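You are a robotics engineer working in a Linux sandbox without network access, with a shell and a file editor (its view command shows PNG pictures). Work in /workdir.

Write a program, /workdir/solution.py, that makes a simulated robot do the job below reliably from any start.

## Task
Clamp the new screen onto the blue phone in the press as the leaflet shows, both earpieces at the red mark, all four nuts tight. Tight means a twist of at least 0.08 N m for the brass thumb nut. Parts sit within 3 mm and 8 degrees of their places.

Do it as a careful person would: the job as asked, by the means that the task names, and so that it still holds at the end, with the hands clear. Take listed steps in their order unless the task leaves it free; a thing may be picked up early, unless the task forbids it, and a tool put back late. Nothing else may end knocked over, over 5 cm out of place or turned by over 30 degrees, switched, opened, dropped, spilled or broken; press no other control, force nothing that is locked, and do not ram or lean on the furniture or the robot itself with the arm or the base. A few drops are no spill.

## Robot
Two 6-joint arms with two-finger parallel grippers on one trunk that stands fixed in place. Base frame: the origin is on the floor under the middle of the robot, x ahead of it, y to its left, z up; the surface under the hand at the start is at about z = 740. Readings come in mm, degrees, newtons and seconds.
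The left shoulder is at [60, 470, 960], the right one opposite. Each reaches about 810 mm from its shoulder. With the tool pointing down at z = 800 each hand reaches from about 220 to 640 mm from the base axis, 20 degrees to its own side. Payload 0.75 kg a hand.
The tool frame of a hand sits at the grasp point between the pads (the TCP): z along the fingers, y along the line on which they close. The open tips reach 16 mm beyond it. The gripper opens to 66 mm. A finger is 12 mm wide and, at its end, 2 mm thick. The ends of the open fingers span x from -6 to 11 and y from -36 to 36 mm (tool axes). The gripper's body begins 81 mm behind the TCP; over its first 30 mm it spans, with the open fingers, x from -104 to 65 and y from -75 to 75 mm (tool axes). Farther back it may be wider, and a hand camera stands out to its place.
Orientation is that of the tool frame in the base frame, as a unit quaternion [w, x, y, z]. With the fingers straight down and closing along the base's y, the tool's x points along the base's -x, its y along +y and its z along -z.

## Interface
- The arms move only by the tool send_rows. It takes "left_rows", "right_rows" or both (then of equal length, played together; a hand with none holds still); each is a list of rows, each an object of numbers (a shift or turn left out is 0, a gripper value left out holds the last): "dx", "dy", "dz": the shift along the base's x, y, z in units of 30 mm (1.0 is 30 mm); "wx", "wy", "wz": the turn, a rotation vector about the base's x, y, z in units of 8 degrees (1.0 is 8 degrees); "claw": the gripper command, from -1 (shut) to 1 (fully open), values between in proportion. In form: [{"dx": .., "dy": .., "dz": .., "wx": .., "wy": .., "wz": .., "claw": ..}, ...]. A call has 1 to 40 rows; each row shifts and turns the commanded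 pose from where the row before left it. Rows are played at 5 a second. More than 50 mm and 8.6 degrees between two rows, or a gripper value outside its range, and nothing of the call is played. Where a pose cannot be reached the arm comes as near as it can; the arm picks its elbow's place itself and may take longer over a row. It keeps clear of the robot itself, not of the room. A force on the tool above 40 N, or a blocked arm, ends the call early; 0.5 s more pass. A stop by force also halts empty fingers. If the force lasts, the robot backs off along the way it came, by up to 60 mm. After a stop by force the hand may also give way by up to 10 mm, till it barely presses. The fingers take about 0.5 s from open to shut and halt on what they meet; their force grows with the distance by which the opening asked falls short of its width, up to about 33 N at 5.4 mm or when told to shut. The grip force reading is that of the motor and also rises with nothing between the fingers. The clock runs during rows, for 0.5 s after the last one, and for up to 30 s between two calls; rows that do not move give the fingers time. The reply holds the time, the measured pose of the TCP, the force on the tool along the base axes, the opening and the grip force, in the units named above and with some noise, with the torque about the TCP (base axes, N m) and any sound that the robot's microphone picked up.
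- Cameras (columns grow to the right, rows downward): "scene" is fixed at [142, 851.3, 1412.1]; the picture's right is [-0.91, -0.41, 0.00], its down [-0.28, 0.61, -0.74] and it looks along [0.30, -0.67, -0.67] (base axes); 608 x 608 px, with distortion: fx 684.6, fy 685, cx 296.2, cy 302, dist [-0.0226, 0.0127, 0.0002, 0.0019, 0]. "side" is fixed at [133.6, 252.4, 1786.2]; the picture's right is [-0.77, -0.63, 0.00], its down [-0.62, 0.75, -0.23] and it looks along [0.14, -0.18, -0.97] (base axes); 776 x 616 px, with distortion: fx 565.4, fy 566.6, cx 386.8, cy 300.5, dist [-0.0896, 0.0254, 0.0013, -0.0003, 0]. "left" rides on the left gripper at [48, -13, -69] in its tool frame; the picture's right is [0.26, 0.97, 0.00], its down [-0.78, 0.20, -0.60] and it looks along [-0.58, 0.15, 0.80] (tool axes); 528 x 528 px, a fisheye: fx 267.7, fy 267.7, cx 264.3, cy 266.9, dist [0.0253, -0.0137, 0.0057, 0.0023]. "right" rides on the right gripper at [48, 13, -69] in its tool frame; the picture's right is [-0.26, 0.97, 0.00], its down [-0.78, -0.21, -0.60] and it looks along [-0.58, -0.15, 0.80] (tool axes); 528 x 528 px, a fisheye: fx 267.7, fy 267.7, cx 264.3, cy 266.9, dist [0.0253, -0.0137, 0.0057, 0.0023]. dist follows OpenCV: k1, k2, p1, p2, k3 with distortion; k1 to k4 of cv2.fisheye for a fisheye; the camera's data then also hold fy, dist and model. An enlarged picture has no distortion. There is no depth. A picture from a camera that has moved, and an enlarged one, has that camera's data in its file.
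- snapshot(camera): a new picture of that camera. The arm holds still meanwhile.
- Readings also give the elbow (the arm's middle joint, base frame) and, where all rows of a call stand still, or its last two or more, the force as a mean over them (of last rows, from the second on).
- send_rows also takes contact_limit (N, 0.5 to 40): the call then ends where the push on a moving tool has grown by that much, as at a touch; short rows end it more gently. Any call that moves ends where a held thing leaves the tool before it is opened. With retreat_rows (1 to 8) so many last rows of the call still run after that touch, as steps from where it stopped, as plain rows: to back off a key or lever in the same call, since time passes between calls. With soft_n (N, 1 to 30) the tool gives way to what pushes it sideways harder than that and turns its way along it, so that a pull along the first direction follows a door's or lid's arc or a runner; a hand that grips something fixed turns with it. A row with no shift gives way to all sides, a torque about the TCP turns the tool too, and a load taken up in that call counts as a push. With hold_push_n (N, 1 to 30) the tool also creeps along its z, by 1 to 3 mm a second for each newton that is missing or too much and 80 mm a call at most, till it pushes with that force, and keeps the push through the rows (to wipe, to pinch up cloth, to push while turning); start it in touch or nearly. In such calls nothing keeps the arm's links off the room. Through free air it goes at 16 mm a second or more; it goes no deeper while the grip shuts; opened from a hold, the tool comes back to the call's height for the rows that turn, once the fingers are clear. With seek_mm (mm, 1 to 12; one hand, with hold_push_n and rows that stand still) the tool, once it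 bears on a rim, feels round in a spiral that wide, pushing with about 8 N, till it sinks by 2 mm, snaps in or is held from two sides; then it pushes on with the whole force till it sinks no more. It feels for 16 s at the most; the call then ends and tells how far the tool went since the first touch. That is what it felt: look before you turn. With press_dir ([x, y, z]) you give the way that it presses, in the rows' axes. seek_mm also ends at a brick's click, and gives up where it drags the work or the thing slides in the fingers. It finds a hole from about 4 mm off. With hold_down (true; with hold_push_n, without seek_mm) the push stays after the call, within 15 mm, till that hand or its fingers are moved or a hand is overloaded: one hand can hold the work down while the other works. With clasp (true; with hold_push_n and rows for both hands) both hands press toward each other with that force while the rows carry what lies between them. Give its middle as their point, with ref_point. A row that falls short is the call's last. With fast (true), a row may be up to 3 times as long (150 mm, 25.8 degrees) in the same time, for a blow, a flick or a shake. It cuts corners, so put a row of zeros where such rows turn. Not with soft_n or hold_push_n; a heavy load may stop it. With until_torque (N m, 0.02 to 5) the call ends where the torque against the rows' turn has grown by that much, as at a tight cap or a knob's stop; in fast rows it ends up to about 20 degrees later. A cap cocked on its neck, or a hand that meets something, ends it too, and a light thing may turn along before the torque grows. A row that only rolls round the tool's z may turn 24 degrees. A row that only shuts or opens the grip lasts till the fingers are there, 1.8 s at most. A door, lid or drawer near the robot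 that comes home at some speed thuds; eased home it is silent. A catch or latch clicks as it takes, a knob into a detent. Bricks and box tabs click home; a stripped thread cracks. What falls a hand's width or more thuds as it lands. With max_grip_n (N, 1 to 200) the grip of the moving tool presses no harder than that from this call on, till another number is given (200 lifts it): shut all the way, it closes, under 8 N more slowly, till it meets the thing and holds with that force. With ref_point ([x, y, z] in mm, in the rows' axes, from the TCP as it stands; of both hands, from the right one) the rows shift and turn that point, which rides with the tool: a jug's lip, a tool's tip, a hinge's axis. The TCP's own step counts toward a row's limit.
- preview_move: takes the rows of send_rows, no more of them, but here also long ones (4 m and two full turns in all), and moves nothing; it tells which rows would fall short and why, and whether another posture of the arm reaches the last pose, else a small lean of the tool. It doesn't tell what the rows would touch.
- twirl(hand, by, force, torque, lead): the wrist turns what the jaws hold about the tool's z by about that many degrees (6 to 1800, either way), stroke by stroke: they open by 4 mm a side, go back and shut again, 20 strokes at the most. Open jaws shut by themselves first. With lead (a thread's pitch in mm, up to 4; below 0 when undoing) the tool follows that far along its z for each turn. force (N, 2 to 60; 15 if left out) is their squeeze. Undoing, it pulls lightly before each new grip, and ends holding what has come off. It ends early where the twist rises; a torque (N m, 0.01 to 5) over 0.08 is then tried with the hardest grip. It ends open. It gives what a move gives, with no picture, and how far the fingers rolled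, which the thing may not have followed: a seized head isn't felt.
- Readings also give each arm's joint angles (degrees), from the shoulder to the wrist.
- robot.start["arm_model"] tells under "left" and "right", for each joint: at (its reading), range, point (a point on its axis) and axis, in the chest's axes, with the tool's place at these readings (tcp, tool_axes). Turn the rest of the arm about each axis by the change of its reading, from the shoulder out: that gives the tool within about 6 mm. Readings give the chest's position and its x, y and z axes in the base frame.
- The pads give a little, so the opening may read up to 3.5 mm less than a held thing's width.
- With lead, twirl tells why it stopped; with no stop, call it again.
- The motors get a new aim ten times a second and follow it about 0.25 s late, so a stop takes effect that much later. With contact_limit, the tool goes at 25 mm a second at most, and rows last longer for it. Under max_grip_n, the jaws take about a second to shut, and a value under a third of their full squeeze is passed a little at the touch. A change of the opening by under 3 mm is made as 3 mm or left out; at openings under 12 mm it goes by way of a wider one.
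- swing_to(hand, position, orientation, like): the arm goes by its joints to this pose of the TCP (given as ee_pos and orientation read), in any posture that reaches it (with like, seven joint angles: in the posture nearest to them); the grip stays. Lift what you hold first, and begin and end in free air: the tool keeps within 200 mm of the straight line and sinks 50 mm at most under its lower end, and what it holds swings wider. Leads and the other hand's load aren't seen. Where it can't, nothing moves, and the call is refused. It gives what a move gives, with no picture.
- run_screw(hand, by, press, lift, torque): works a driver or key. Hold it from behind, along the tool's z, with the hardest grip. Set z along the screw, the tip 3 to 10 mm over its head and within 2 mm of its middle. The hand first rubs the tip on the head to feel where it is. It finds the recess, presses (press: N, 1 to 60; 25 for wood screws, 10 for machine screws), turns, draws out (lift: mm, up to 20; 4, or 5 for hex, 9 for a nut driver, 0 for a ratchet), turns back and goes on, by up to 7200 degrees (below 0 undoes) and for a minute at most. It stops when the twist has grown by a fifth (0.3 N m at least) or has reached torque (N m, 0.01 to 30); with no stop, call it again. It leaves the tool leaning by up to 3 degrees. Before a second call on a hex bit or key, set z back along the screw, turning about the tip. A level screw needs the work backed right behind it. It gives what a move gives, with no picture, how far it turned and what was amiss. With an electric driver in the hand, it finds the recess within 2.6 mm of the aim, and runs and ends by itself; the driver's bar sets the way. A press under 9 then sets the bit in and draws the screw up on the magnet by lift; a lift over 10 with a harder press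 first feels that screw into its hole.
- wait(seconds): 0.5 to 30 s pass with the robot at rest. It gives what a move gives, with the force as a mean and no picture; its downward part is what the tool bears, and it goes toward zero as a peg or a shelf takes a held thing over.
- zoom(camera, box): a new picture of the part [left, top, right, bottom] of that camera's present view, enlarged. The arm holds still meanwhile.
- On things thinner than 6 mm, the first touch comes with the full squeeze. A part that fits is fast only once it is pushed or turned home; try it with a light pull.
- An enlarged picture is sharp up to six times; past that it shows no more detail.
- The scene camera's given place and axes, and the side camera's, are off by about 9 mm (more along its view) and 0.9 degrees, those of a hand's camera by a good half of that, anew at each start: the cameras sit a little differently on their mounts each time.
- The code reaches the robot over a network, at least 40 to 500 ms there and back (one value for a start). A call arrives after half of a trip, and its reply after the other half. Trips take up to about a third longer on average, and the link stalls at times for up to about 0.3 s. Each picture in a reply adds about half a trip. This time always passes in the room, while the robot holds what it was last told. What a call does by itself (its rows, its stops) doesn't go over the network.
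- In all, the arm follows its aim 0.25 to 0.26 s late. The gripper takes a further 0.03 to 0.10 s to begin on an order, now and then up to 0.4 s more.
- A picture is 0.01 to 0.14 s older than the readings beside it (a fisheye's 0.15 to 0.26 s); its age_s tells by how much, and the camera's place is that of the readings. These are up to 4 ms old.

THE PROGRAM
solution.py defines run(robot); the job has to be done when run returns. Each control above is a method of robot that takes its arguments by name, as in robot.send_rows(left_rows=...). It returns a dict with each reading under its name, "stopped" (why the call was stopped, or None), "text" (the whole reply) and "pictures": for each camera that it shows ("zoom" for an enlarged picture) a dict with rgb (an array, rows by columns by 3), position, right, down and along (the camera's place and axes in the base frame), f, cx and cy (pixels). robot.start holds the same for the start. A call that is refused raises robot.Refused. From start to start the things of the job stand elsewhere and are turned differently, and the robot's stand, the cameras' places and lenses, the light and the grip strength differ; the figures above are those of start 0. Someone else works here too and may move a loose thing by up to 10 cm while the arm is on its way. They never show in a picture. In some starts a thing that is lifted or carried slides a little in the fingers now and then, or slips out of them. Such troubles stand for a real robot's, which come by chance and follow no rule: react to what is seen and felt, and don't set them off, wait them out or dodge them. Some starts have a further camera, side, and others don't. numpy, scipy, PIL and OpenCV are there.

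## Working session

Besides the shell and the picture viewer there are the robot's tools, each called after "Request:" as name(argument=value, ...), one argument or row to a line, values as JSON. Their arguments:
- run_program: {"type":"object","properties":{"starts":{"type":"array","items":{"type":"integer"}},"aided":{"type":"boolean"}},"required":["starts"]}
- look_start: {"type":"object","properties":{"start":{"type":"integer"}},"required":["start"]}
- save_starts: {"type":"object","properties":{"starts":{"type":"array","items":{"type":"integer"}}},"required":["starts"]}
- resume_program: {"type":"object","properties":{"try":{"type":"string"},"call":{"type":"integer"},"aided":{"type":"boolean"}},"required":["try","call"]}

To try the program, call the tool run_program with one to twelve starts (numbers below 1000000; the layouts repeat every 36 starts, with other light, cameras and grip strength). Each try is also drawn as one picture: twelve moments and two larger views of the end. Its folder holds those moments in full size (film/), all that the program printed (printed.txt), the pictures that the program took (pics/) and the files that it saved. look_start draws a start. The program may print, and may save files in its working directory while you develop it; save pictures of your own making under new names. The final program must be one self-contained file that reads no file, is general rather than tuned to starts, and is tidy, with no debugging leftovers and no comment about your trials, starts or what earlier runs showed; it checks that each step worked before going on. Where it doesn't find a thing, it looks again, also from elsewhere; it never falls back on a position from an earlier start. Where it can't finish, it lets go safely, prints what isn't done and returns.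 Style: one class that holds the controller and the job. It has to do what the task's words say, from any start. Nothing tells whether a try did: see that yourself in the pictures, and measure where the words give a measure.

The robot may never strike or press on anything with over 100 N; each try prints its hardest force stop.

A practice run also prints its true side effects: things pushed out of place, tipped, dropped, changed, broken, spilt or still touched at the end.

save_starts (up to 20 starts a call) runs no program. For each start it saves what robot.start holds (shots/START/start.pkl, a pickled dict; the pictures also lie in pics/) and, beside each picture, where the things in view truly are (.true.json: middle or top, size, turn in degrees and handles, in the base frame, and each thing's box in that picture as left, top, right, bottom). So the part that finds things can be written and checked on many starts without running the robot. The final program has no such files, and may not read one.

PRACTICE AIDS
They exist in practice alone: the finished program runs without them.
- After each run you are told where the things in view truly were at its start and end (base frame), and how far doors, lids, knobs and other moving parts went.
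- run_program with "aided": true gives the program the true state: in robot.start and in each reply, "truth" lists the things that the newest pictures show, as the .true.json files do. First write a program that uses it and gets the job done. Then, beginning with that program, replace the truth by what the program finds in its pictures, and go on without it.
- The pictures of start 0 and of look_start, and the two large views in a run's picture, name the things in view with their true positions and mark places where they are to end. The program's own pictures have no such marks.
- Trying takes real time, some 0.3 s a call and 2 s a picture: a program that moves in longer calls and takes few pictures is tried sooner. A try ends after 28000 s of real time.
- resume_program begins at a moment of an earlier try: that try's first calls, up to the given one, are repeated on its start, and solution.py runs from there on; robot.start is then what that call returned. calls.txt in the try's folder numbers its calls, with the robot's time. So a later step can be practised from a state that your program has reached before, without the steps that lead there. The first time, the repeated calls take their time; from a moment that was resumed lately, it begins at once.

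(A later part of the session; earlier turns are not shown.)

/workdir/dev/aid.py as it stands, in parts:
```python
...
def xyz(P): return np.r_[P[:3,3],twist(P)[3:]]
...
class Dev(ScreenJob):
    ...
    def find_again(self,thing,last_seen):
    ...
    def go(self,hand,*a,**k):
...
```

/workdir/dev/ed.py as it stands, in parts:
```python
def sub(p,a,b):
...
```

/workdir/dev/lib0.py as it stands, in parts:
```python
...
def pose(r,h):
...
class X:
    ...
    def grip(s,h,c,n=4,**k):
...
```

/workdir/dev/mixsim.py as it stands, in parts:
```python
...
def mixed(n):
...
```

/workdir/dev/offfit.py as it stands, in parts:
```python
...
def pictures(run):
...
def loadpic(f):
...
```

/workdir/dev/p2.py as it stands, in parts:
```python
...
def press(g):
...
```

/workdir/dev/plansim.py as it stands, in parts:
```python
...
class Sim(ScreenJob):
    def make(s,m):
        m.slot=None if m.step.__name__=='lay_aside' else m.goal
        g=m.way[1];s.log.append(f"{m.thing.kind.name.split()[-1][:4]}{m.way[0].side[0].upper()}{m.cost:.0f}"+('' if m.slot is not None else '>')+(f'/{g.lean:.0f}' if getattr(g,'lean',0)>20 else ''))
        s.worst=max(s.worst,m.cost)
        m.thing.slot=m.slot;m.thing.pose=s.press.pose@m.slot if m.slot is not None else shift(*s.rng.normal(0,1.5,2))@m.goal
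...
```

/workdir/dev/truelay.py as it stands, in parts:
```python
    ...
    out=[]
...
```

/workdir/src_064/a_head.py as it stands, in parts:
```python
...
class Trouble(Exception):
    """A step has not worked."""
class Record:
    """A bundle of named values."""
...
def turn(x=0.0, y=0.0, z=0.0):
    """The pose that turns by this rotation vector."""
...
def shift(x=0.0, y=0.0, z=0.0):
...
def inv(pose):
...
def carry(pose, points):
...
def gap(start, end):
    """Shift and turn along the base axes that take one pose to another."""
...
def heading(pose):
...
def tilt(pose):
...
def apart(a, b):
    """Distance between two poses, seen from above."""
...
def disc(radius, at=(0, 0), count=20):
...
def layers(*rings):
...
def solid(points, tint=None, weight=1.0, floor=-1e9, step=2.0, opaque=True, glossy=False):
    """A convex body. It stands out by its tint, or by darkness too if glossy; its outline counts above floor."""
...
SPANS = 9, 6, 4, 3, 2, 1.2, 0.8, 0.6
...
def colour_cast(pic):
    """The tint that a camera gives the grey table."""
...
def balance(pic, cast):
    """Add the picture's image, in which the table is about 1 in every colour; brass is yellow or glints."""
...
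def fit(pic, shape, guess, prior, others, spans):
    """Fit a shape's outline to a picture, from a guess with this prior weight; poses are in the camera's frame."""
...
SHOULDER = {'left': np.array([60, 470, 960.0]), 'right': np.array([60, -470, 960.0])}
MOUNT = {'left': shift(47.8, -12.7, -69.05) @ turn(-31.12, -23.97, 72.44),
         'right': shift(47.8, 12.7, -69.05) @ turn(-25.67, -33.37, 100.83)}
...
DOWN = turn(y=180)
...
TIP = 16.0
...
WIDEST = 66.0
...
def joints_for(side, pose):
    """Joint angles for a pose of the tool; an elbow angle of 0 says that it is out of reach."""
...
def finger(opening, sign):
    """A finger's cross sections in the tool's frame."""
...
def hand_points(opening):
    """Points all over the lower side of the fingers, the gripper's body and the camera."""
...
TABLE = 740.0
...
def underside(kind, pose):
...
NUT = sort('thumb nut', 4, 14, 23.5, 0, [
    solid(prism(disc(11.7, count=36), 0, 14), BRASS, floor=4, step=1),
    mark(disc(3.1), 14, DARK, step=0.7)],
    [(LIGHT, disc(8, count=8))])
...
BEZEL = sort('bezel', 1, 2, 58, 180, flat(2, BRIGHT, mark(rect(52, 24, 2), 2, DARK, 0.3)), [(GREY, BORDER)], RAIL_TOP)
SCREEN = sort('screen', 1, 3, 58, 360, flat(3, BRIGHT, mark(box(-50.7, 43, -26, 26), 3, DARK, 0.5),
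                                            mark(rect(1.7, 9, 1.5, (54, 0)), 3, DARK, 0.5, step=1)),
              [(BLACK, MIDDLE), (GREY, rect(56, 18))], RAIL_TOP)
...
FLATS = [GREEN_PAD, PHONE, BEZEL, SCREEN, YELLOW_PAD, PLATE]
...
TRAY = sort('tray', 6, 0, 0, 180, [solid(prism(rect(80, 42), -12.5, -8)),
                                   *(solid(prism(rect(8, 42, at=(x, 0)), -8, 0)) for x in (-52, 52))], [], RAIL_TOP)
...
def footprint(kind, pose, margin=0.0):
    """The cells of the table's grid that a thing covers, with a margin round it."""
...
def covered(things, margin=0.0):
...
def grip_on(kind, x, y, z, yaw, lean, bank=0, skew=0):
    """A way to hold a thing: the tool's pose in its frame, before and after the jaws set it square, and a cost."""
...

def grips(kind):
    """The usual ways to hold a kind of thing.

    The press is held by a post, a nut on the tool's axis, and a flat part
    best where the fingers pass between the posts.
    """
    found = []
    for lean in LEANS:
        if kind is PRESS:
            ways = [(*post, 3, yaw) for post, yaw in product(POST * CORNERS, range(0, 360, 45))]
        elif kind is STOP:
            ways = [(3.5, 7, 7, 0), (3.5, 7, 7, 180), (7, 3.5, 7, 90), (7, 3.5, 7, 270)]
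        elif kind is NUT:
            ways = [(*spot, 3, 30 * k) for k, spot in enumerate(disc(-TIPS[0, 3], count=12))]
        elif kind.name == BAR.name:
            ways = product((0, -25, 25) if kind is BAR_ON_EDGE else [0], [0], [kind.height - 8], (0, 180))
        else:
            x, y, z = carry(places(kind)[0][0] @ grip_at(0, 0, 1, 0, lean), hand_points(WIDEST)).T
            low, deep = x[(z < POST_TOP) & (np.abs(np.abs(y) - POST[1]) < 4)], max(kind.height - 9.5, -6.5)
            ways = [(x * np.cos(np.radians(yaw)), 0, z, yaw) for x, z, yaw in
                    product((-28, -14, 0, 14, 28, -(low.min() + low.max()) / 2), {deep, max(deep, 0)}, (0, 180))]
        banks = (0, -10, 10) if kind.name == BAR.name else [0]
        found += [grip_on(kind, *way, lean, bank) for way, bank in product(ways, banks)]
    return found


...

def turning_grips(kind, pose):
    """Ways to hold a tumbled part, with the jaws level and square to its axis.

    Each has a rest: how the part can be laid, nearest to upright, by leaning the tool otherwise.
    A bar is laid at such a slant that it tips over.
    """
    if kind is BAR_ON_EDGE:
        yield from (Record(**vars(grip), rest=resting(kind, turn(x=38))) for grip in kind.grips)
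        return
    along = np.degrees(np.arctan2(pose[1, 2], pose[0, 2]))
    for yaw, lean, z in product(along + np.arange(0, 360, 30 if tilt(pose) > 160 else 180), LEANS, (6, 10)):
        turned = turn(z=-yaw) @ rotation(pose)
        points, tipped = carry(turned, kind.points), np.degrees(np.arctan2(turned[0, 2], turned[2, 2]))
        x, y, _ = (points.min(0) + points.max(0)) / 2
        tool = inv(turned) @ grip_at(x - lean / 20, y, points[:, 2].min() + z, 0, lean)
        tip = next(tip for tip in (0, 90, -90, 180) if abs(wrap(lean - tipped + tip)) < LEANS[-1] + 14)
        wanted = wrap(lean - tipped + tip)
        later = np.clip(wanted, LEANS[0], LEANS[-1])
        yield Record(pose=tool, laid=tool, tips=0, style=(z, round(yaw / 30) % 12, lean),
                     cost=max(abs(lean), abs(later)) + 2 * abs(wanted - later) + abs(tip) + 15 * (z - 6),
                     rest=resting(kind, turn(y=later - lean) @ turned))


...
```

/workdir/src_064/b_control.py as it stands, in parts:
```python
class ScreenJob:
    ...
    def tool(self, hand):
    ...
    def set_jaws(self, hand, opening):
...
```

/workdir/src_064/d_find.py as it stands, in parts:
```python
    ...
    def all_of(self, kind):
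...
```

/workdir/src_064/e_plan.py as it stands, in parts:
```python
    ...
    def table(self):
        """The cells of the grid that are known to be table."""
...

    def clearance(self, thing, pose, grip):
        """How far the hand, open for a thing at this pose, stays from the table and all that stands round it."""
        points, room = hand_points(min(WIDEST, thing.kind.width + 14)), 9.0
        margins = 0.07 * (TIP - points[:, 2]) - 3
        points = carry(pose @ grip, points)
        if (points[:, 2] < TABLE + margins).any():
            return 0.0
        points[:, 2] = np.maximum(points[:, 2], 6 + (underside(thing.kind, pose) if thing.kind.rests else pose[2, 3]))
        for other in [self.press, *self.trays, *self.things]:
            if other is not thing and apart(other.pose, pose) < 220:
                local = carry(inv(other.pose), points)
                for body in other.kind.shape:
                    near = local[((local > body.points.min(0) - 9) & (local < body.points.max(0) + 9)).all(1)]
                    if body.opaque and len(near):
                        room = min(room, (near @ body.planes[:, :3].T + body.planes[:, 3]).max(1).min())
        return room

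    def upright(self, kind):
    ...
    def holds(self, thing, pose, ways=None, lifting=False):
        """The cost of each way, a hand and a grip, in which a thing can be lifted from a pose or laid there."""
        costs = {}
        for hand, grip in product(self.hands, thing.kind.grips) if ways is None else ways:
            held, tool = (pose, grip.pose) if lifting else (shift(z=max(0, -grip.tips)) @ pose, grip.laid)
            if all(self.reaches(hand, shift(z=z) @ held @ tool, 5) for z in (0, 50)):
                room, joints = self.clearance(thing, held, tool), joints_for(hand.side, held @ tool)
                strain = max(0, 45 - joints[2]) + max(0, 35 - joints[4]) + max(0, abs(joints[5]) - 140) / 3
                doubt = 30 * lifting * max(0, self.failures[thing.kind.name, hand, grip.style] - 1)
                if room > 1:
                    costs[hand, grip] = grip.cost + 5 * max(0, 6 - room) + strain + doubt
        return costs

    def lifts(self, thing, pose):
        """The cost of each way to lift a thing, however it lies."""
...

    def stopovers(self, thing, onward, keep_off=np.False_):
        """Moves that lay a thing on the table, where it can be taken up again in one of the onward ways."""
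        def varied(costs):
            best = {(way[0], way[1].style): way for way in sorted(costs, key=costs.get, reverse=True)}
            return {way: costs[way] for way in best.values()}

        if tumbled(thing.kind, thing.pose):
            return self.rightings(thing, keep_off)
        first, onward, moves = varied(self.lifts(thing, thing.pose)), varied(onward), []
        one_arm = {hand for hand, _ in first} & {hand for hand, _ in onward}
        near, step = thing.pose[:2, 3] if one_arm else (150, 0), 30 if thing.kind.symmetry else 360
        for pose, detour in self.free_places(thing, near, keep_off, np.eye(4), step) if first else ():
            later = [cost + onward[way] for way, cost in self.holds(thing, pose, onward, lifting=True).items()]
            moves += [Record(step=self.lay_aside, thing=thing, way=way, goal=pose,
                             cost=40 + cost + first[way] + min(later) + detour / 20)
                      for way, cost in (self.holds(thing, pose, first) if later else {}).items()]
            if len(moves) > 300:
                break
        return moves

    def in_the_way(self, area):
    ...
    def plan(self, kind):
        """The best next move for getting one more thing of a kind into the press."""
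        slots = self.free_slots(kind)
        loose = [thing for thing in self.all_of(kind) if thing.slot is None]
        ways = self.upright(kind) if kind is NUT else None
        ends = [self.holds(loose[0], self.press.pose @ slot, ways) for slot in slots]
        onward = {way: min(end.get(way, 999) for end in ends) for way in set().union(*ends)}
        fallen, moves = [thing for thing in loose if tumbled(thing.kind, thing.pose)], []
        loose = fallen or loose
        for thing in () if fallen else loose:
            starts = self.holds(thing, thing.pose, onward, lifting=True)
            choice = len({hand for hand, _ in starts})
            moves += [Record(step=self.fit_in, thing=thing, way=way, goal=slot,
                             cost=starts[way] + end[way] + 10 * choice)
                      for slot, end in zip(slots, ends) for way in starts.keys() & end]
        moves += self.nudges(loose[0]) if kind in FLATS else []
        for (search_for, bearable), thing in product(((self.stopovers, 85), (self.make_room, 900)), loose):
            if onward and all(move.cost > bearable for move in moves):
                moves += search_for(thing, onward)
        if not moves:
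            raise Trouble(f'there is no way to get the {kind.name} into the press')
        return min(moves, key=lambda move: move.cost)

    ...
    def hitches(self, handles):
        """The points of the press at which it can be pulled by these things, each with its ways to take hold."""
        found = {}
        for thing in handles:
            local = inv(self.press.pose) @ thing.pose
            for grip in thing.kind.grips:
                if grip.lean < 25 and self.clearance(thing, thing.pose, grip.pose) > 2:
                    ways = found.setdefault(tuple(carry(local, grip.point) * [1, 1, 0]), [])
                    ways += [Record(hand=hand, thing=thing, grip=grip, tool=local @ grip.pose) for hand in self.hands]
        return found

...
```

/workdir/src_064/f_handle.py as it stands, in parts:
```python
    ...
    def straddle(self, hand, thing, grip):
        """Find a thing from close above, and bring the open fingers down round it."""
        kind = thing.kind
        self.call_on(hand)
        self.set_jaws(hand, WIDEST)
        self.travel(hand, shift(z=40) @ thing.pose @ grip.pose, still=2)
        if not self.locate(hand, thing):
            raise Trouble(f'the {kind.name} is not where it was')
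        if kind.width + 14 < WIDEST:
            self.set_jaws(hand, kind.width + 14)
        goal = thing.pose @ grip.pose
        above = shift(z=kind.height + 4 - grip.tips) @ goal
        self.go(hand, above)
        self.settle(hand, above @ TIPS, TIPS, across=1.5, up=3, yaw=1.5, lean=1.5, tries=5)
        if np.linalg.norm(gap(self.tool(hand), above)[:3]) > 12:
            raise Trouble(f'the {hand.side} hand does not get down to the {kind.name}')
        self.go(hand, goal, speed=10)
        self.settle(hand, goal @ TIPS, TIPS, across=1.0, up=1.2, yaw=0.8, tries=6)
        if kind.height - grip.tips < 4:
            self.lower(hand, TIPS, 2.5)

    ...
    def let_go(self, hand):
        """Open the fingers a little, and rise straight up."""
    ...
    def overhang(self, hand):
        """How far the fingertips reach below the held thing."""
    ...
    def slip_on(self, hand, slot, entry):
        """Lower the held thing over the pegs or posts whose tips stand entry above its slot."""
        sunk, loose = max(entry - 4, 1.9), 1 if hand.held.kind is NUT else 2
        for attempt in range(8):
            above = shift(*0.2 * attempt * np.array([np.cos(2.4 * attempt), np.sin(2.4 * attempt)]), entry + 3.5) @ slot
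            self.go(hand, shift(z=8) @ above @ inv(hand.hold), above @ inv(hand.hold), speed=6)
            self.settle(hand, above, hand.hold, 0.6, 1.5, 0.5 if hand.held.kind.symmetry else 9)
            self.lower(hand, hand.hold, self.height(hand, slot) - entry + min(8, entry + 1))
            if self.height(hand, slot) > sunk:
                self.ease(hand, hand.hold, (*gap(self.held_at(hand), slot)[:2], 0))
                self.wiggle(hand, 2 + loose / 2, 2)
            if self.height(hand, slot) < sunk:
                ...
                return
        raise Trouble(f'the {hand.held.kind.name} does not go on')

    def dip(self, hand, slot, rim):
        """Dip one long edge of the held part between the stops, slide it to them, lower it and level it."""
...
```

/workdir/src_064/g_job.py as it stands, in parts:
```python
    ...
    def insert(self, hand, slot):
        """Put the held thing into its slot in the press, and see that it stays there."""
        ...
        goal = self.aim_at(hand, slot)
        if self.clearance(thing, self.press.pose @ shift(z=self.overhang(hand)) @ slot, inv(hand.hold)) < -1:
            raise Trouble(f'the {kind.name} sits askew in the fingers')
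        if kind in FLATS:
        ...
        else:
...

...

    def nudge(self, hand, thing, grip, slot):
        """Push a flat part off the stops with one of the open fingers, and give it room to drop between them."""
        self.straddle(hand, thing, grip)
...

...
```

View /tmp/a.png

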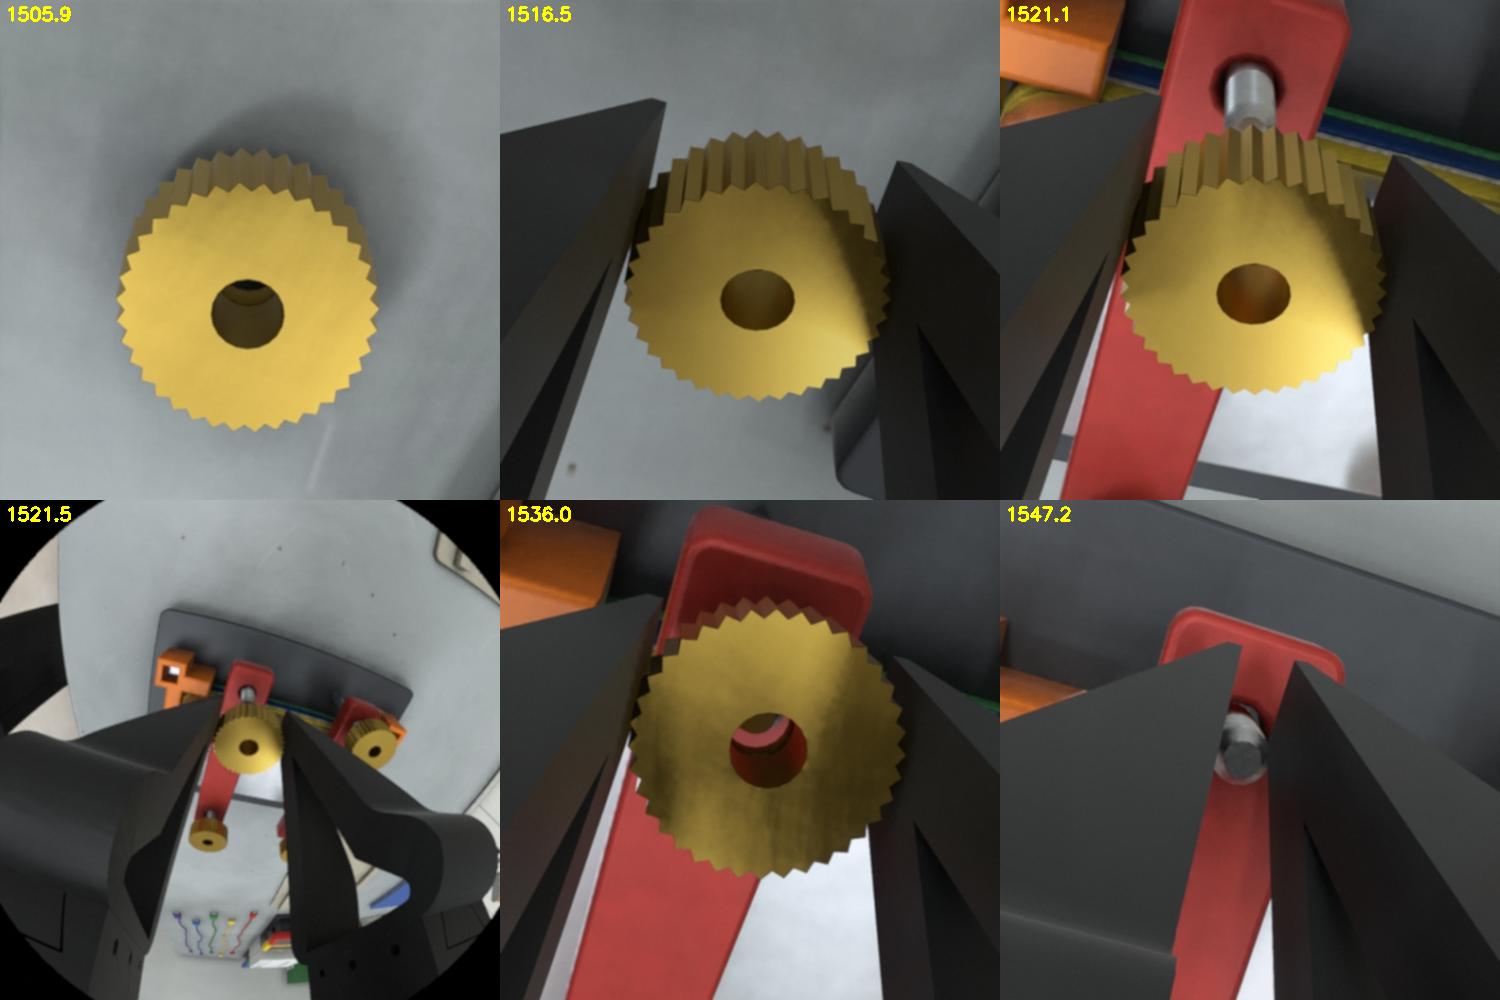

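```bash
cd /workdir; cat > /tmp/t2.py <<'E'
import sys;sys.path.insert(0,'/workdir/dev')
from offfit import *
F=pictures('064_start35');cast=colour_cast(loadpic(F[1521.5])[0])
M=MOUNT['left'];others=[([solid(layers(*finger(22.5,s))) for s in (-1,1)],inv(M))]
def meas(t,hold,spread,span):
    pic,C=loadpic(F[t]);balance(pic,cast);g=DOWN@hold
    w=np.kron(np.eye(2),(turn(z=-heading(g))@g)[:3,:3])/np.array(spread)[:,None]
    s=fit(pic,NUT.shape,inv(M)@hold,w.T@w,others,[x for x in SPANS if x<=span]);return s,M@s.pose
h=shift(0,0,19)@DOWN
for k in range(2): s,h=meas(1521.1,h,[6,6,6,1,1,6],9);print(s.share,xyz(inv(shift(0,0,19)@DOWN)@h))
for d in(2,1,9):
    l=.7 if d<9 else 13.5;s,h2=meas(1536.0,h,[d,d,d,l,l,d],1.5*d);print(d,s.share,xyz(inv(h)@h2))
for a in(-30,-15,15,30):
    s,h2=meas(1536.0,h@shift(z=8)@turn(y=a)@shift(z=-8),[3,3,3,8,8,3],4);print('a',a,s.share,xyz(inv(h)@h2))
E
python3 /tmp/t2.py
cat > /tmp/t3.py <<'E'
import re,glob,sys
for f in sorted(glob.glob('/workdir/runs/0[56]*_start*/printed.txt')):
    for b in re.split(r'\n(?===)',open(f).read()):
        h=b.split('\n')[0]
        if 'thumb nut' in h and 'slot' in h:
            n=b.count('lower ')
            if n>1 or 'again' in b: print(f.split('/')[3],h[:60],'attempts',n,[l.strip()[l.strip().index('nut') if 0 else 0:][-52:] for l in b.split('\n') if 'check_hold' in l][2:8],[l for l in b.split('\n') if 'again' in l])
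E
python3 /tmp/t3.py | cut -c1-520 | tail -32; cat runs/0[56]*_start*/printed.txt | grep -c "thumb nut.*slot"
```

```text
0.8390481522768483 [-0.87 -0.85  6.07 -0.45 -0.48  3.87]
0.8260381455114508 [-1.56 -1.14  6.9  -0.83 -0.08  0.39]
2 0.5741144715858316 [-3.73  0.3  -0.15  0.03 -0.2  -0.15]
1 0.08441696071409995 [-0.59  0.23 -0.19 -0.02 -0.06 -0.01]
9 0.7589630194683978 [ -1.05  -0.86   1.36  -3.45 -17.65   4.74]
a -30 0.673463486742201 [  2.65   0.95  -1.09   0.64 -26.56  -0.45]
a -15 0.7617772461641882 [  1.08  -0.3   -0.22  -3.38 -21.86  -1.14]
a 15 0.7515961314250287 [-2.44 -0.55  1.06 -2.52 -9.44  0.08]
a 30 0.7440424233170717 [-2.83 -0.69  1.14 -3.11 -7.87 -0.24]
051_start49 == t1430 thumb nut R x-0 (3, 90, 0, 0) cost 10 from [ 445. - attempts 1 ['_hold thumb  0.52/34 [ 0.6 -3.1 -0.6  0.2 -0.   0.1]', '_hold thumb  0.68/55 [ 0.5  1.8 -0.3 22.6 -1.9  7.1]'] ['the right arm does not reach; looking again']
051_start52 == t1148 thumb nut L x0 (3, 270, 0, 0) cost 18 from [326. -5 attempts 1 ['_hold thumb  0.78/53 [-0.3  1.4  1.6  0.3 -0.  -0.1]', '_hold thumb  0.77/52 [-0.   0.1  0.1  0.3 -0.   0. ]'] ['the thumb nut is not in its place; looking again']
051_start52 == t1266 thumb nut L x-0 (3, 90, 0, 0) cost 10 from [423.  2 attempts 0 [] ['the thumb nut is not where it was; looking again']
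051_start52 == t1359 thumb nut L x-0 (3, 90, 0, 0) cost 10 from [424.  2 attempts 0 [] ['the thumb nut is not where it was; looking again']
051_start52 == t1452 thumb nut L x-2 (3, 300, 0, 0) cost 11 from [424.   attempts 1 ['_hold thumb  0.73/44 [ 1.7 -2.1 -3.5  0.1  0.1 -0.1]', '_hold thumb  0.67/42 [ 1.3 -0.6 -2.4  5.2 -0.  -0. ]', '_hold thumb  0.88/50 [-0.1  0.5  0.7  0.1  0.1 -0.2]'] ['the thumb nut is not in its place; looking again']
051_start52 == t1554 thumb nut L x0 (3, 270, 0, 0) cost 10 from [270. -4 attempts 2 ['_hold thumb  0.73/49 [ 0.4 -1.1 -2.   0.   0.2 -0.6]', '_hold thumb  0.74/51 [-0.5  1.6  0.6  7.6  1.4 -5.2]', '_hold thumb  0.64/38 [-0.  -3.7 -1.2  0.3  0.1  0.1]', '_hold thumb  1.00/57 [-0.8  0.6  1.1 12.4  0.3  7. ]', '_hold thumb  0.96/65 [-0.1 -0.4  0.  -0.1 -0.1  0.1]'] []
051_start52 == t1654 thumb nut L x0 (3, 270, 0, 0) cost 10 from [285. -6 attempts 2 ['_hold thumb  0.63/44 [-1.6  1.5  1.7  4.6  5.8  5.5]', '_hold thumb  0.82/57 [-1.1  1.3  2.8 -0.3 -0.2 -0.3]', '_hold thumb  0.75/52 [-0.   1.3  0.2  0.1  0.1  0.2]', '_hold thumb  0.79/59 [-1.3  2.8  2.4  1.5  3.7 -1.8]'] []
051_start52 == t5080 thumb nut L x0 (3, 270, 0, 0) cost 10 from [270.    attempts 0 [] ['the thumb nut is not where it was; looking again', 'a thumb nut is not to be found; looking again']
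054_start39 == t1543 thumb nut L tilt0 (3, 270, 0, 0) cost 10 from [330. attempts 0 [] ['the left arm was stopped: stopped in row 8 (left hand): the held thing left the tool; the commanded pose is now the measured one; looking again']
054_start76 == t1262 thumb nut L tilt0 (3, 270, 0, 0) cost 10 from [270. attempts 2 ['_hold thumb  0.95/64 [-0.3  2.   1.4 -0.3  0.1  0.2]', '_hold thumb  0.96/63 [ 0.2 -0.1 -0.2  0.3  0.   0.2]'] []
054_start77 == t1091 thumb nut R tilt0 (3, 90, 0, 0) cost 10 from [ 391. attempts 2 ['_hold thumb  0.94/60 [ 0.3  2.3 -0.4 -0.7  0.   0.1]', '_hold thumb  0.97/64 [-0.3  0.4  0.4  0.1  0.1 -0.2]'] []
054_start78 == t1501 thumb nut L tilt0 (3, 270, 0, 0) cost 10 from [315. attempts 4 ['_hold thumb  0.75/51 [-0.1 -0.5  0.2  0.1 -0.1  0. ]', '_hold thumb  0.80/51 [ 0.   0.  -0.1  0.1 -0.1  0. ]', '_hold thumb  0.77/49 [ 0.1  0.   0.2  0.1 -0.1 -0. ]', '_hold thumb  0.80/51 [ 0.  -0.  -0.1  0.1 -0.1  0.1]'] []
054_start80 == t1161 thumb nut L tilt0 (3, 270, 0, 0) cost 10 from [270. attempts 2 ['_hold thumb  0.49/28 [-0.3 -2.1  0.1  0.2 -0.  -0. ]', '_hold thumb  0.46/27 [-0.3  0.1 -0.2  0.1  0.   0.1]', '_hold thumb  0.92/51 [ 0.  -1.1 -2.3 10.5 -0.3 -0.6]', '_hold thumb  0.98/55 [-0.2  1.   0.9 -0.4  0.   0. ]'] []
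054_start83 == t1004 thumb nut L tilt0 (3, 330, 0, 0) cost 12 from [255. attempts 0 [] ['the left arm was stopped: stopped in row 8 (left hand): the held thing left the tool; the commanded pose is now the measured one; looking again']
054_start86 == t1989 thumb nut L tilt0 (3, 270, 0, 0) cost 10 from [315. attempts 2 ['_hold thumb  0.83/57 [-0.3 -1.8  0.2  0.2  0.1  0. ]', '_hold thumb  0.95/63 [ 0.1 -2.5 -2.   0.4  0.  -0.1]'] ['the left arm was stopped: stopped in row 9 (left hand): the force on the tool passed its limit at 40 N (the readings are from after the stop); the commanded pose is now the measured one; looking again']
054_start86 == t2103 thumb nut L tilt0 (3, 270, 0, 0) cost 10 from [311. attempts 0 [] ['the left arm was stopped: stopped in row 7 (left hand): the held thing left the tool; the commanded pose is now the measured one; looking again', 'a thumb nut is not to be found; looking again']
054_start89 == t1741 thumb nut L tilt0 (3, 270, 0, 0) cost 12 from [360. attempts 2 ['_hold thumb  0.85/57 [-0.5  2.3  1.6 -0.3  0.1  0.2]', '_hold thumb  0.77/52 [-0.   0.2 -0.1  0.2  0.1  0.2]'] []
055_start114 == t1505 thumb nut L tilt0 (3, 270, 0, 0) cost 10 from [330. attempts 0 [] ['the left arm was stopped: stopped in row 8 (left hand): the held thing left the tool; the commanded pose is now the measured one; looking again']
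055_start116 == t1231 thumb nut L tilt0 (3, 270, 0, 0) cost 10 from [285. attempts 4 ['_hold thumb  0.76/49 [-0.   0.1  0.2 -0.1 -0.  -0. ]', '_hold thumb  0.70/45 [-0.3  0.3  0.9 -0.8  0.2  0.8]', '_hold thumb  0.80/51 [-0.1  1.4  0.1 -0.1 -0.   0.3]', '_hold thumb  0.80/51 [-0.   0.1  0.1  0.1 -0.   0.2]', '_hold thumb  0.80/51 [ 0.1 -0.1 -0.2  0.2 -0.1  0.2]', '_hold thumb  0.84/55 [ 0.   1.7  0.2 -0.   0.1 -0.1]'] []
055_start120 == t1062 thumb nut L tilt0 (3, 0, 0, 0) cost 13 from [255. - attempts 8 ['_hold thumb  0.88/49 [-0.7 -0.3  1.  -0.  -0.   0.3]', '_hold thumb  0.88/49 [-1.7  0.   0.7 -0.  -0.   0.2]', '_hold thumb  0.89/60 [-1.1 -0.1  0.5 -0.2  0.1 -0.1]', '_hold thumb  0.88/60 [-1.7 -0.1  0.2 -0.1 -0.   0. ]', '_hold thumb  0.89/60 [-0.7  0.   2.1 -0.3 -0.1  0.1]', '_hold thumb  0.88/60 [-1.3  0.   0.3 -0.1 -0.  -0.1]'] ['the thumb nut does not go on; looking again']
055_start120 == t1309 thumb nut L tilt0 (3, 270, 0, 0) cost 10 from [270. attempts 0 [] ['the thumb nut is not where it was; looking again']
057_start115 == t2218 thumb nut R tilt0 (3, 90, 0, 0) cost 10 from [ 370. attempts 0 [] ['the thumb nut is not where it was; looking again']
057_start120 == t1627 thumb nut L tilt0 (3, 0, 0, 0) cost 13 from [255. - attempts 2 ['_hold thumb  0.86/47 [ 2.1  0.2 -2.7 -0.1  0.5  0.2]', '_hold thumb  0.86/46 [-1.7 -0.2  2.5  0.  -0.3  0.1]'] []
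057_start81 == t1860 thumb nut L tilt0 (3, 270, 0, 0) cost 11 from [300. attempts 2 ['_hold thumb  0.84/56 [ 0.  -0.8 -1.  -0.1  0.2  0.2]', '_hold thumb  0.86/57 [ 0.1  0.4 -0.3 -0.2  0.1  0.4]'] []
062_start28 == t1444 thumb nut L tilt0 (3, 270, 0, 0, 0) cost 10 from [3 attempts 0 [] ['the thumb nut is not where it was; looking again']
063_start197 == t1219 thumb nut L tilt0 (3, 270, 0, 0, 0) cost 12 from [3 attempts 2 ['_hold thumb  0.80/54 [-0.2 -0.2 -0.3  0.1  0.   0.1]', '_hold thumb  0.69/46 [-1.2  0.2  0.4  0.5  3.5  4.4]', '_hold thumb  0.78/52 [-0.   2.2  1.5  0.  -0.1  0.3]', '_hold thumb  0.84/55 [-0.1 -0.6 -1.5 -0.1  0.2  0.1]'] []
063_start205 == t1379 thumb nut L tilt0 (3, 270, 0, 0, 0) cost 10 from [3 attempts 0 [] ['the left arm was stopped: stopped in row 11 (left hand): the force on the tool passed its limit at 40 N (the readings are from after the stop); the commanded pose is now the measured one; looking again']
063_start205 == t1442 thumb nut L tilt0 (3, 270, 0, 0, 0) cost 10 from [3 attempts 2 ['_hold thumb  1.00/57 [-0.1 -0.1  0.   0.1  0.2  0.5]', '_hold thumb  0.98/55 [ 0.1  2.   0.2 -0.2 -0.1 -0.2]'] []
063_start206 == t1328 thumb nut R tilt0 (3, 90, 0, 0, 0) cost 10 from [ 4 attempts 0 [] ['the right arm was stopped: stopped in row 11 (right hand): the held thing left the tool; the commanded pose is now the measured one; looking again']
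063_start207 == t1211 thumb nut L tilt0 (3, 270, 0, 0, 0) cost 10 from [3 attempts 2 ['_hold thumb  0.90/67 [-0.   0.1  0.   0.3  0.1 -0. ]', '_hold thumb  0.96/70 [ 0.1  2.   0.3  0.1 -0.   0.1]'] []
063_start207 == t1305 thumb nut L tilt0 (3, 270, 0, 0, 0) cost 11 from [3 attempts 2 ['_hold thumb  0.93/66 [-0.1  0.2  0.3  0.1  0.1  0.2]', '_hold thumb  0.94/65 [ 0.   0.8 -0.2  0.1  0.1 -0.5]'] []
063_start208 == t1289 thumb nut L tilt0 (3, 270, 0, 0, 0) cost 10 from [3 attempts 2 ['_hold thumb  1.00/59 [-0.  -0.  -0.1  0.2  0.2 -0.3]', '_hold thumb  1.00/56 [ 0.1  1.1  0.   0.1  0.1 -0. ]'] []
232
```

```bash
cd /workdir; PYTHONPATH=dev python3 - <<'E'
from ed import *
sub('a_head.py','''def turning_grips(kind, pose):''','''@cache
def touches(kind):
    """Ways to press the shut fingertips on a flat part's top."""
    spots = product((-10, 10), (-26, 26) if kind is BEZEL else (-10, 10))
    return [grip_on(kind, x, y, kind.height, yaw, lean)
            for (x, y), yaw, lean in product(spots, range(0, 360, 20), (-49, -42, -28, -14, 0, 14, 28, 35, 42, 49))]


def turning_grips(kind, pose):''')
sub('e_plan.py','''        points[:, 2] = np.maximum(points[:, 2], 6 + (underside(thing.kind, pose) if thing.kind.rests else pose[2, 3]))
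        for other in [self.press, *self.trays, *self.things]:
            if other is not thing and apart(other.pose, pose) < 220:
                local = carry(inv(other.pose), points)
''','''        below = 6 + (underside(thing.kind, pose) if thing.kind.rests else pose[2, 3]) - points[:, 2:]
        for other in [self.press, *self.trays, *self.things]:
            if other is not thing and apart(other.pose, pose) < 220:
                excused = np.clip(below, 0, 4.5 if other.kind is TRAY else None)
                local = carry(inv(other.pose), points + excused * [0, 0, 1])
''')
sub('e_plan.py','''        """How far the hand, open for a thing at this pose, stays from the table and all that stands round it."""
        points, room = hand_points(min(WIDEST, thing.kind.width + 14)), 9.0
        margins = 0.07 * (TIP - points[:, 2]) - 3
        points = carry(pose @ grip, points)
''','''        """How far the hand, at a thing in this pose, stays from the table and all that stands round it."""
        points, room = hand_points(opening), 9.0
        margins = 0.07 * (TIP - points[:, 2]) - 3
        points = carry(pose @ grip, points)
''')
sub('e_plan.py','def clearance(self, thing, pose, grip):','def clearance(self, thing, pose, grip, opening):')
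sub('e_plan.py','''                room, joints = self.clearance(thing, held, tool), joints_for(hand.side, held @ tool)
''','''                room = self.clearance(thing, held, tool, gape(thing.kind, grip.tips))
                joints = joints_for(hand.side, held @ tool)
''')
sub('e_plan.py','self.clearance(thing, thing.pose, grip.pose) > 2','self.clearance(thing, thing.pose, grip.pose, gape(thing.kind)) > 2')
sub('g_job.py','''        if self.clearance(thing, self.press.pose @ shift(z=self.overhang(hand)) @ slot, inv(hand.hold)) < -1:
''','''        release = self.press.pose @ shift(z=self.overhang(hand)) @ slot
        if self.clearance(thing, release, inv(hand.hold), gape(kind)) < -1:
''')
sub('a_head.py','''def grips(kind):
''','''def gape(kind, tips=0):
    """How wide the jaws come down on a thing: shut, if the fingertips are to stay on its top."""
    return min(WIDEST, kind.width + 14) * (kind not in FLATS or tips < kind.height)


def grips(kind):
''')
sub('f_handle.py','''        if kind.width + 14 < WIDEST:
            self.set_jaws(hand, kind.width + 14)
''','''        if gape(kind, grip.tips) < WIDEST:
            self.set_jaws(hand, gape(kind, grip.tips))
''')
sub('e_plan.py','''    def stopovers(self, thing, onward, keep_off=np.False_):
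''','''    def drags(self, thing):
        """Moves that draw a flat part along its tray or the table, to where the fingers can get at it."""
        kind, raised, moves = thing.kind, underside(thing.kind, thing.pose) > TABLE + 2, []
        others = [self.press, *self.trays * (not raised), *(other for other in self.things if other is not thing)]
        free = self.table() & ~covered(others) | footprint(kind, thing.pose)
        first = self.holds(thing, thing.pose, product(self.hands, touches(kind)), lifting=True)
        for direction, length in product(disc(1, count=16), (15, 28, 42)) if first else ():
            goal = shift(*length * direction) @ thing.pose
            borne = any((np.abs(inv(tray.pose) @ goal)[:2, 3] < [42, 22]).all() for tray in self.trays)
            if borne == raised and free[footprint(kind, goal)].all():
                distance = min(np.linalg.norm(goal[:3, 3] - shoulder) for shoulder in SHOULDER.values())
                later = min(self.holds(thing, goal, lifting=True).values(), default=distance / 3)
                ends = self.holds(thing, goal, sorted(first, key=first.get)[:20], lifting=True)
                moves += [Record(step=self.drag, thing=thing, way=way, goal=goal, cost=(first[way] + cost) / 2 + later)
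                          for way, cost in ends.items()]
        return moves

    def stopovers(self, thing, onward, keep_off=np.False_):
''')
sub('e_plan.py','''        first, onward, moves = varied(self.lifts(thing, thing.pose)), varied(onward), []
''','''        first, onward, moves = varied(self.lifts(thing, thing.pose)), varied(onward), []
        drags = self.drags(thing) if thing.kind in FLATS and min(first.values(), default=999) > 90 else []
''')
sub('e_plan.py','''            if len(moves) > 300:
                break
        return moves
''','''            if len(moves) > 300:
                break
        return moves + drags
''')
sub('g_job.py','''    def nudge(self, hand, thing, grip, slot):
''','''    def drag(self, hand, thing, touch, goal):
        """Draw a flat part to a goal with the shut fingertips pressed lightly on its top."""
        step = shift(*gap(thing.pose, goal)[:2])
        self.straddle(hand, thing, touch)
        pressed = shift(z=-10) @ self.tool(hand)
        self.go(hand, pressed, step @ pressed, speed=3, touching=True)
        self.let_go(hand)
        found = self.find_again(thing, goal)
        self.failures[thing.kind.name, hand, touch.style] += 2 * (apart(found.pose, thing.pose) < 5)

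    def nudge(self, hand, thing, grip, slot):
''')
# a pivoted part is gripped anew
sub('f_handle.py','''        sunk, loose = max(entry - 4, 1.9), 1 if hand.held.kind is NUT else 2
''','''        sunk, loose, hold = max(entry - 4, 1.9), 1 if hand.held.kind is NUT else 2, hand.hold
''')
sub('f_handle.py','''                return
        raise Trouble(f'the {hand.held.kind.name} does not go on')
''','''                return
            if tilt(inv(hold) @ hand.hold) > 10 * loose:
                break
        raise Trouble(f'the {hand.held.kind.name} does not go on')
''')
E
grep -n "free_slots\|def plan" src/*.py; grep -n "aside" dev/aid.py dev/plansim.py | cut -c1-200
```

```text
src/e_plan.py:141:    def free_slots(self, kind):
src/e_plan.py:148:        for slot in self.free_slots(thing.kind):
src/e_plan.py:159:    def plan(self, kind):
src/e_plan.py:161:        slots = self.free_slots(kind)
src/e_plan.py:214:    def plan_pulls(self, handles, badness):
src/g_job.py:95:        for slot in self.free_slots(found.kind):
dev/aid.py:66:        self.keep('');g=m.way[1];aside=m.step.__name__=='lay_aside'
dev/aid.py:67:        print(f"== t{self.now['time_s']:.0f}",m.thing.kind.name,m.way[0].side[0].upper(),'tilt%.0f'%tilt(m.thing.pose),g.style or 'NUDGE','cost %.0f'%m.cost,'from',xyz(m.thing.pose)[[0,1
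dev/plansim.py:7:        m.slot=None if m.step.__name__=='lay_aside' else m.goal
```

```bash
cd /workdir; PYTHONPATH=dev python3 - <<'E'
from ed import *
sub('e_plan.py','''        ways = self.upright(kind) if kind is NUT else None
''','''        ways = self.upright(kind) if kind is NUT else None
        if kind in FLATS and apart(loose[0].pose, self.press.pose) < 40:
            # The fingers must not take the part below along, let alone turn it round.
            ways = [(hand, grip) for hand, grip in product(self.hands, kind.grips) if grip.tips >= 0]
            slots = [max(slots, key=lambda slot: (self.press.pose @ slot)[:3, 0] @ loose[0].pose[:3, 0])]
''')
E
sed -i "s/aside=m.step.__name__=='lay_aside'/aside=m.step.__name__ in('lay_aside','drag')/; s/g.style or 'NUDGE',/g.style or 'NUDGE','DRAG'*(m.step.__name__=='drag'),/" dev/aid.py
sed -i "s/m.slot=None if m.step.__name__=='lay_aside' else m.goal/m.slot=None if m.step.__name__ in('lay_aside','drag') else m.goal/; s/+('' if m.slot is not None else '>')/+('' if m.slot is not None else '>'+'DRAG'*(m.step.__name__=='drag'))/" dev/plansim.py
dev/mk.sh; time python3 dev/mixsim.py 33,28 v
```

```text
33 ok (514,150,0) moves 33 worst 243 back 4 cpu 183: screR243>/42 barL53> nutR76> nutR60> PULLl(485,150,11) nutR46> nutR47> PULLl(433,117,-1) PULLl(385,66,6) PULLr(395,1,-6) stopL15 stopL18 stopL28 stopL72/28 padL26 phonL26 bezeL14 screR57 padR127>/21 padR26 platR58 barL13 barR29 nutR10 nutR10 nutR87> nutL10 nutR91> nutL10 PULLl(417,60,12) PULLl(414,116,-3) PULLl(449,131,-2) PULLl(511,152,4)
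28 ok (549,140,0) moves 27 worst 263 back 5 cpu 154: stopL49> screL263>/42 barL50> PULLl(503,178,-18) stopL13 stopL16 stopL22 stopL34 padL26 phonL26 bezeL14 screL46 nutL42> padR132>/28 padL26 platR61> platL10 barL13 barR48> barL13 nutL10 nutL10 nutR58> nutL10 nutR43> nutL10 PULLl(547,136,-15)
real	3m5.225s
user	5m37.930s
sys	0m0.146s
```

```bash
cd /workdir; cat > /tmp/t4.py <<'E'
import sys,time;sys.path.insert(0,'/workdir/dev')
from mixsim import *
for n in (33,28):
    j=mixed(n);s=j.all_of(SCREEN)[0];t=time.process_time()
    first=j.holds(s,s.pose,product(j.hands,touches(SCREEN)),lifting=True);print(len(first),sorted(round(c) for c in first.values())[:8],time.process_time()-t)
    m=j.drags(s);print(n,len(m),time.process_time()-t)
    seen=set()
    for v in sorted(m,key=lambda v:v.cost):
        k=tuple(gap(s.pose,v.goal)[:2].round())
        if k not in seen: seen.add(k);print(round(v.cost),k,v.way[0].side,v.way[1].style,v.way[1].point,len(j.holds(s,v.goal,lifting=True)))
E
python3 /tmp/t4.py
```

```text
33 [73, 75, 76, 76, 77, 78, 80, 80] 0.21796658000000013
33 305 1.9634963900000002
144 (np.float64(-26.0), np.float64(-11.0)) right (3, 200, 35, 0, 0) [-10 -10   0] 6
148 (np.float64(-28.0), np.float64(0.0)) right (3, 200, 35, 0, 0) [-10 -10   0] 2
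150 (np.float64(-11.0), np.float64(-11.0)) right (3, 200, 35, 0, 0) [-10 -10   0] 2
151 (np.float64(-14.0), np.float64(-6.0)) right (3, 200, 35, 0, 0) [-10 -10   0] 2
152 (np.float64(-20.0), np.float64(20.0)) right (3, 60, -42, 0, 0) [-10 -10   0] 2
152 (np.float64(-26.0), np.float64(11.0)) right (3, 200, 35, 0, 0) [-10 -10   0] 2
161 (np.float64(-6.0), np.float64(-14.0)) right (3, 200, 35, 0, 0) [-10 -10   0] 2
166 (np.float64(-20.0), np.float64(-20.0)) right (3, 200, 35, 0, 0) [-10 -10   0] 1
169 (np.float64(0.0), np.float64(-15.0)) right (3, 200, 35, 0, 0) [-10 -10   0] 1
318 (np.float64(-15.0), np.float64(0.0)) right (3, 200, 35, 0, 0) [-10 -10   0] 0
318 (np.float64(-11.0), np.float64(11.0)) right (3, 60, -42, 0, 0) [-10 -10   0] 0
319 (np.float64(-14.0), np.float64(6.0)) right (3, 200, 35, 0, 0) [-10 -10   0] 0
320 (np.float64(-6.0), np.float64(14.0)) right (3, 60, -42, 0, 0) [-10 -10   0] 0
322 (np.float64(6.0), np.float64(-14.0)) right (3, 60, -42, 0, 0) [-10 -10   0] 0
323 (np.float64(0.0), np.float64(15.0)) right (3, 200, 42, 0, 0) [-10 -10   0] 0
325 (np.float64(11.0), np.float64(-11.0)) right (3, 60, -42, 0, 0) [-10 -10   0] 0
326 (np.float64(6.0), np.float64(14.0)) right (3, 200, 42, 0, 0) [-10 -10   0] 0
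327 (np.float64(20.0), np.float64(-20.0)) right (3, 20, -42, 0, 0) [-10 -10   0] 0
329 (np.float64(14.0), np.float64(-6.0)) right (3, 20, -42, 0, 0) [-10 -10   0] 0
330 (np.float64(14.0), np.float64(6.0)) right (3, 200, 42, 0, 0) [-10 -10   0] 0
330 (np.float64(15.0), np.float64(0.0)) right (3, 20, -42, 0, 0) [-10 -10   0] 0
331 (np.float64(11.0), np.float64(11.0)) left (3, 320, -42, 0, 0) [-10 -10   0] 0
331 (np.float64(20.0), np.float64(20.0)) left (3, 320, -42, 0, 0) [-10 -10   0] 0
333 (np.float64(26.0), np.float64(-11.0)) right (3, 200, 42, 0, 0) [-10 -10   0] 0
336 (np.float64(26.0), np.float64(11.0)) left (3, 320, -42, 0, 0) [-10  10   0] 0
339 (np.float64(39.0), np.float64(16.0)) left (3, 320, -42, 0, 0) [-10  10   0] 0
18 [77, 80, 80, 80, 81, 81, 83, 89] 0.08396208999999999
28 304 1.5589263290000002
130 (np.float64(-39.0), np.float64(16.0)) right (3, 40, -42, 0, 0) [-10 -10   0] 10
139 (np.float64(-42.0), np.float64(0.0)) right (3, 240, 35, 0, 0) [-10 -10   0] 9
144 (np.float64(-30.0), np.float64(30.0)) right (3, 40, -42, 0, 0) [-10 -10   0] 4
153 (np.float64(-20.0), np.float64(20.0)) right (3, 40, -42, 0, 0) [-10 -10   0] 3
156 (np.float64(-28.0), np.float64(0.0)) right (3, 240, 35, 0, 0) [-10 -10   0] 2
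159 (np.float64(-26.0), np.float64(11.0)) right (3, 40, -42, 0, 0) [-10 -10   0] 1
160 (np.float64(-11.0), np.float64(11.0)) right (3, 40, -42, 0, 0) [-10 -10   0] 1
161 (np.float64(-6.0), np.float64(14.0)) right (3, 40, -42, 0, 0) [-10 -10   0] 1
174 (np.float64(-14.0), np.float64(6.0)) right (3, 240, 35, 0, 0) [-10 -10   0] 1
322 (np.float64(-26.0), np.float64(-11.0)) right (3, 240, 35, 0, 0) [-10 -10   0] 0
324 (np.float64(-11.0), np.float64(-11.0)) right (3, 240, 35, 0, 0) [-10 -10   0] 0
324 (np.float64(-6.0), np.float64(-14.0)) right (3, 240, 35, 0, 0) [-10 -10   0] 0
324 (np.float64(-14.0), np.float64(-6.0)) right (3, 240, 35, 0, 0) [-10 -10   0] 0
325 (np.float64(-15.0), np.float64(0.0)) right (3, 240, 35, 0, 0) [-10 -10   0] 0
325 (np.float64(0.0), np.float64(-15.0)) right (3, 240, 35, 0, 0) [-10 -10   0] 0
329 (np.float64(6.0), np.float64(-14.0)) right (3, 240, 35, 0, 0) [-10 -10   0] 0
330 (np.float64(11.0), np.float64(-11.0)) right (3, 40, -42, 0, 0) [-10 -10   0] 0
331 (np.float64(20.0), np.float64(-20.0)) right (3, 40, -42, 0, 0) [-10 -10   0] 0
332 (np.float64(14.0), np.float64(-6.0)) right (3, 40, -42, 0, 0) [-10 -10   0] 0
332 (np.float64(30.0), np.float64(-30.0)) right (3, 40, -42, 0, 0) [-10 -10   0] 0
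333 (np.float64(0.0), np.float64(15.0)) right (3, 40, -42, 0, 0) [-10 -10   0] 0
334 (np.float64(15.0), np.float64(0.0)) right (3, 40, -42, 0, 0) [-10 -10   0] 0
337 (np.float64(6.0), np.float64(14.0)) right (3, 60, -42, 0, 0) [-10 -10   0] 0
339 (np.float64(14.0), np.float64(6.0)) right (3, 220, 42, 0, 0) [-10 -10   0] 0
339 (np.float64(26.0), np.float64(-11.0)) right (3, 220, 42, 0, 0) [-10 -10   0] 0
351 (np.float64(11.0), np.float64(11.0)) right (3, 40, -49, 0, 0) [-10 -10   0] 0
353 (np.float64(39.0), np.float64(-16.0)) right (3, 40, -49, 0, 0) [-10 -10   0] 0
353 (np.float64(28.0), np.float64(0.0)) right (3, 220, 49, 0, 0) [-10 -10   0] 0
```

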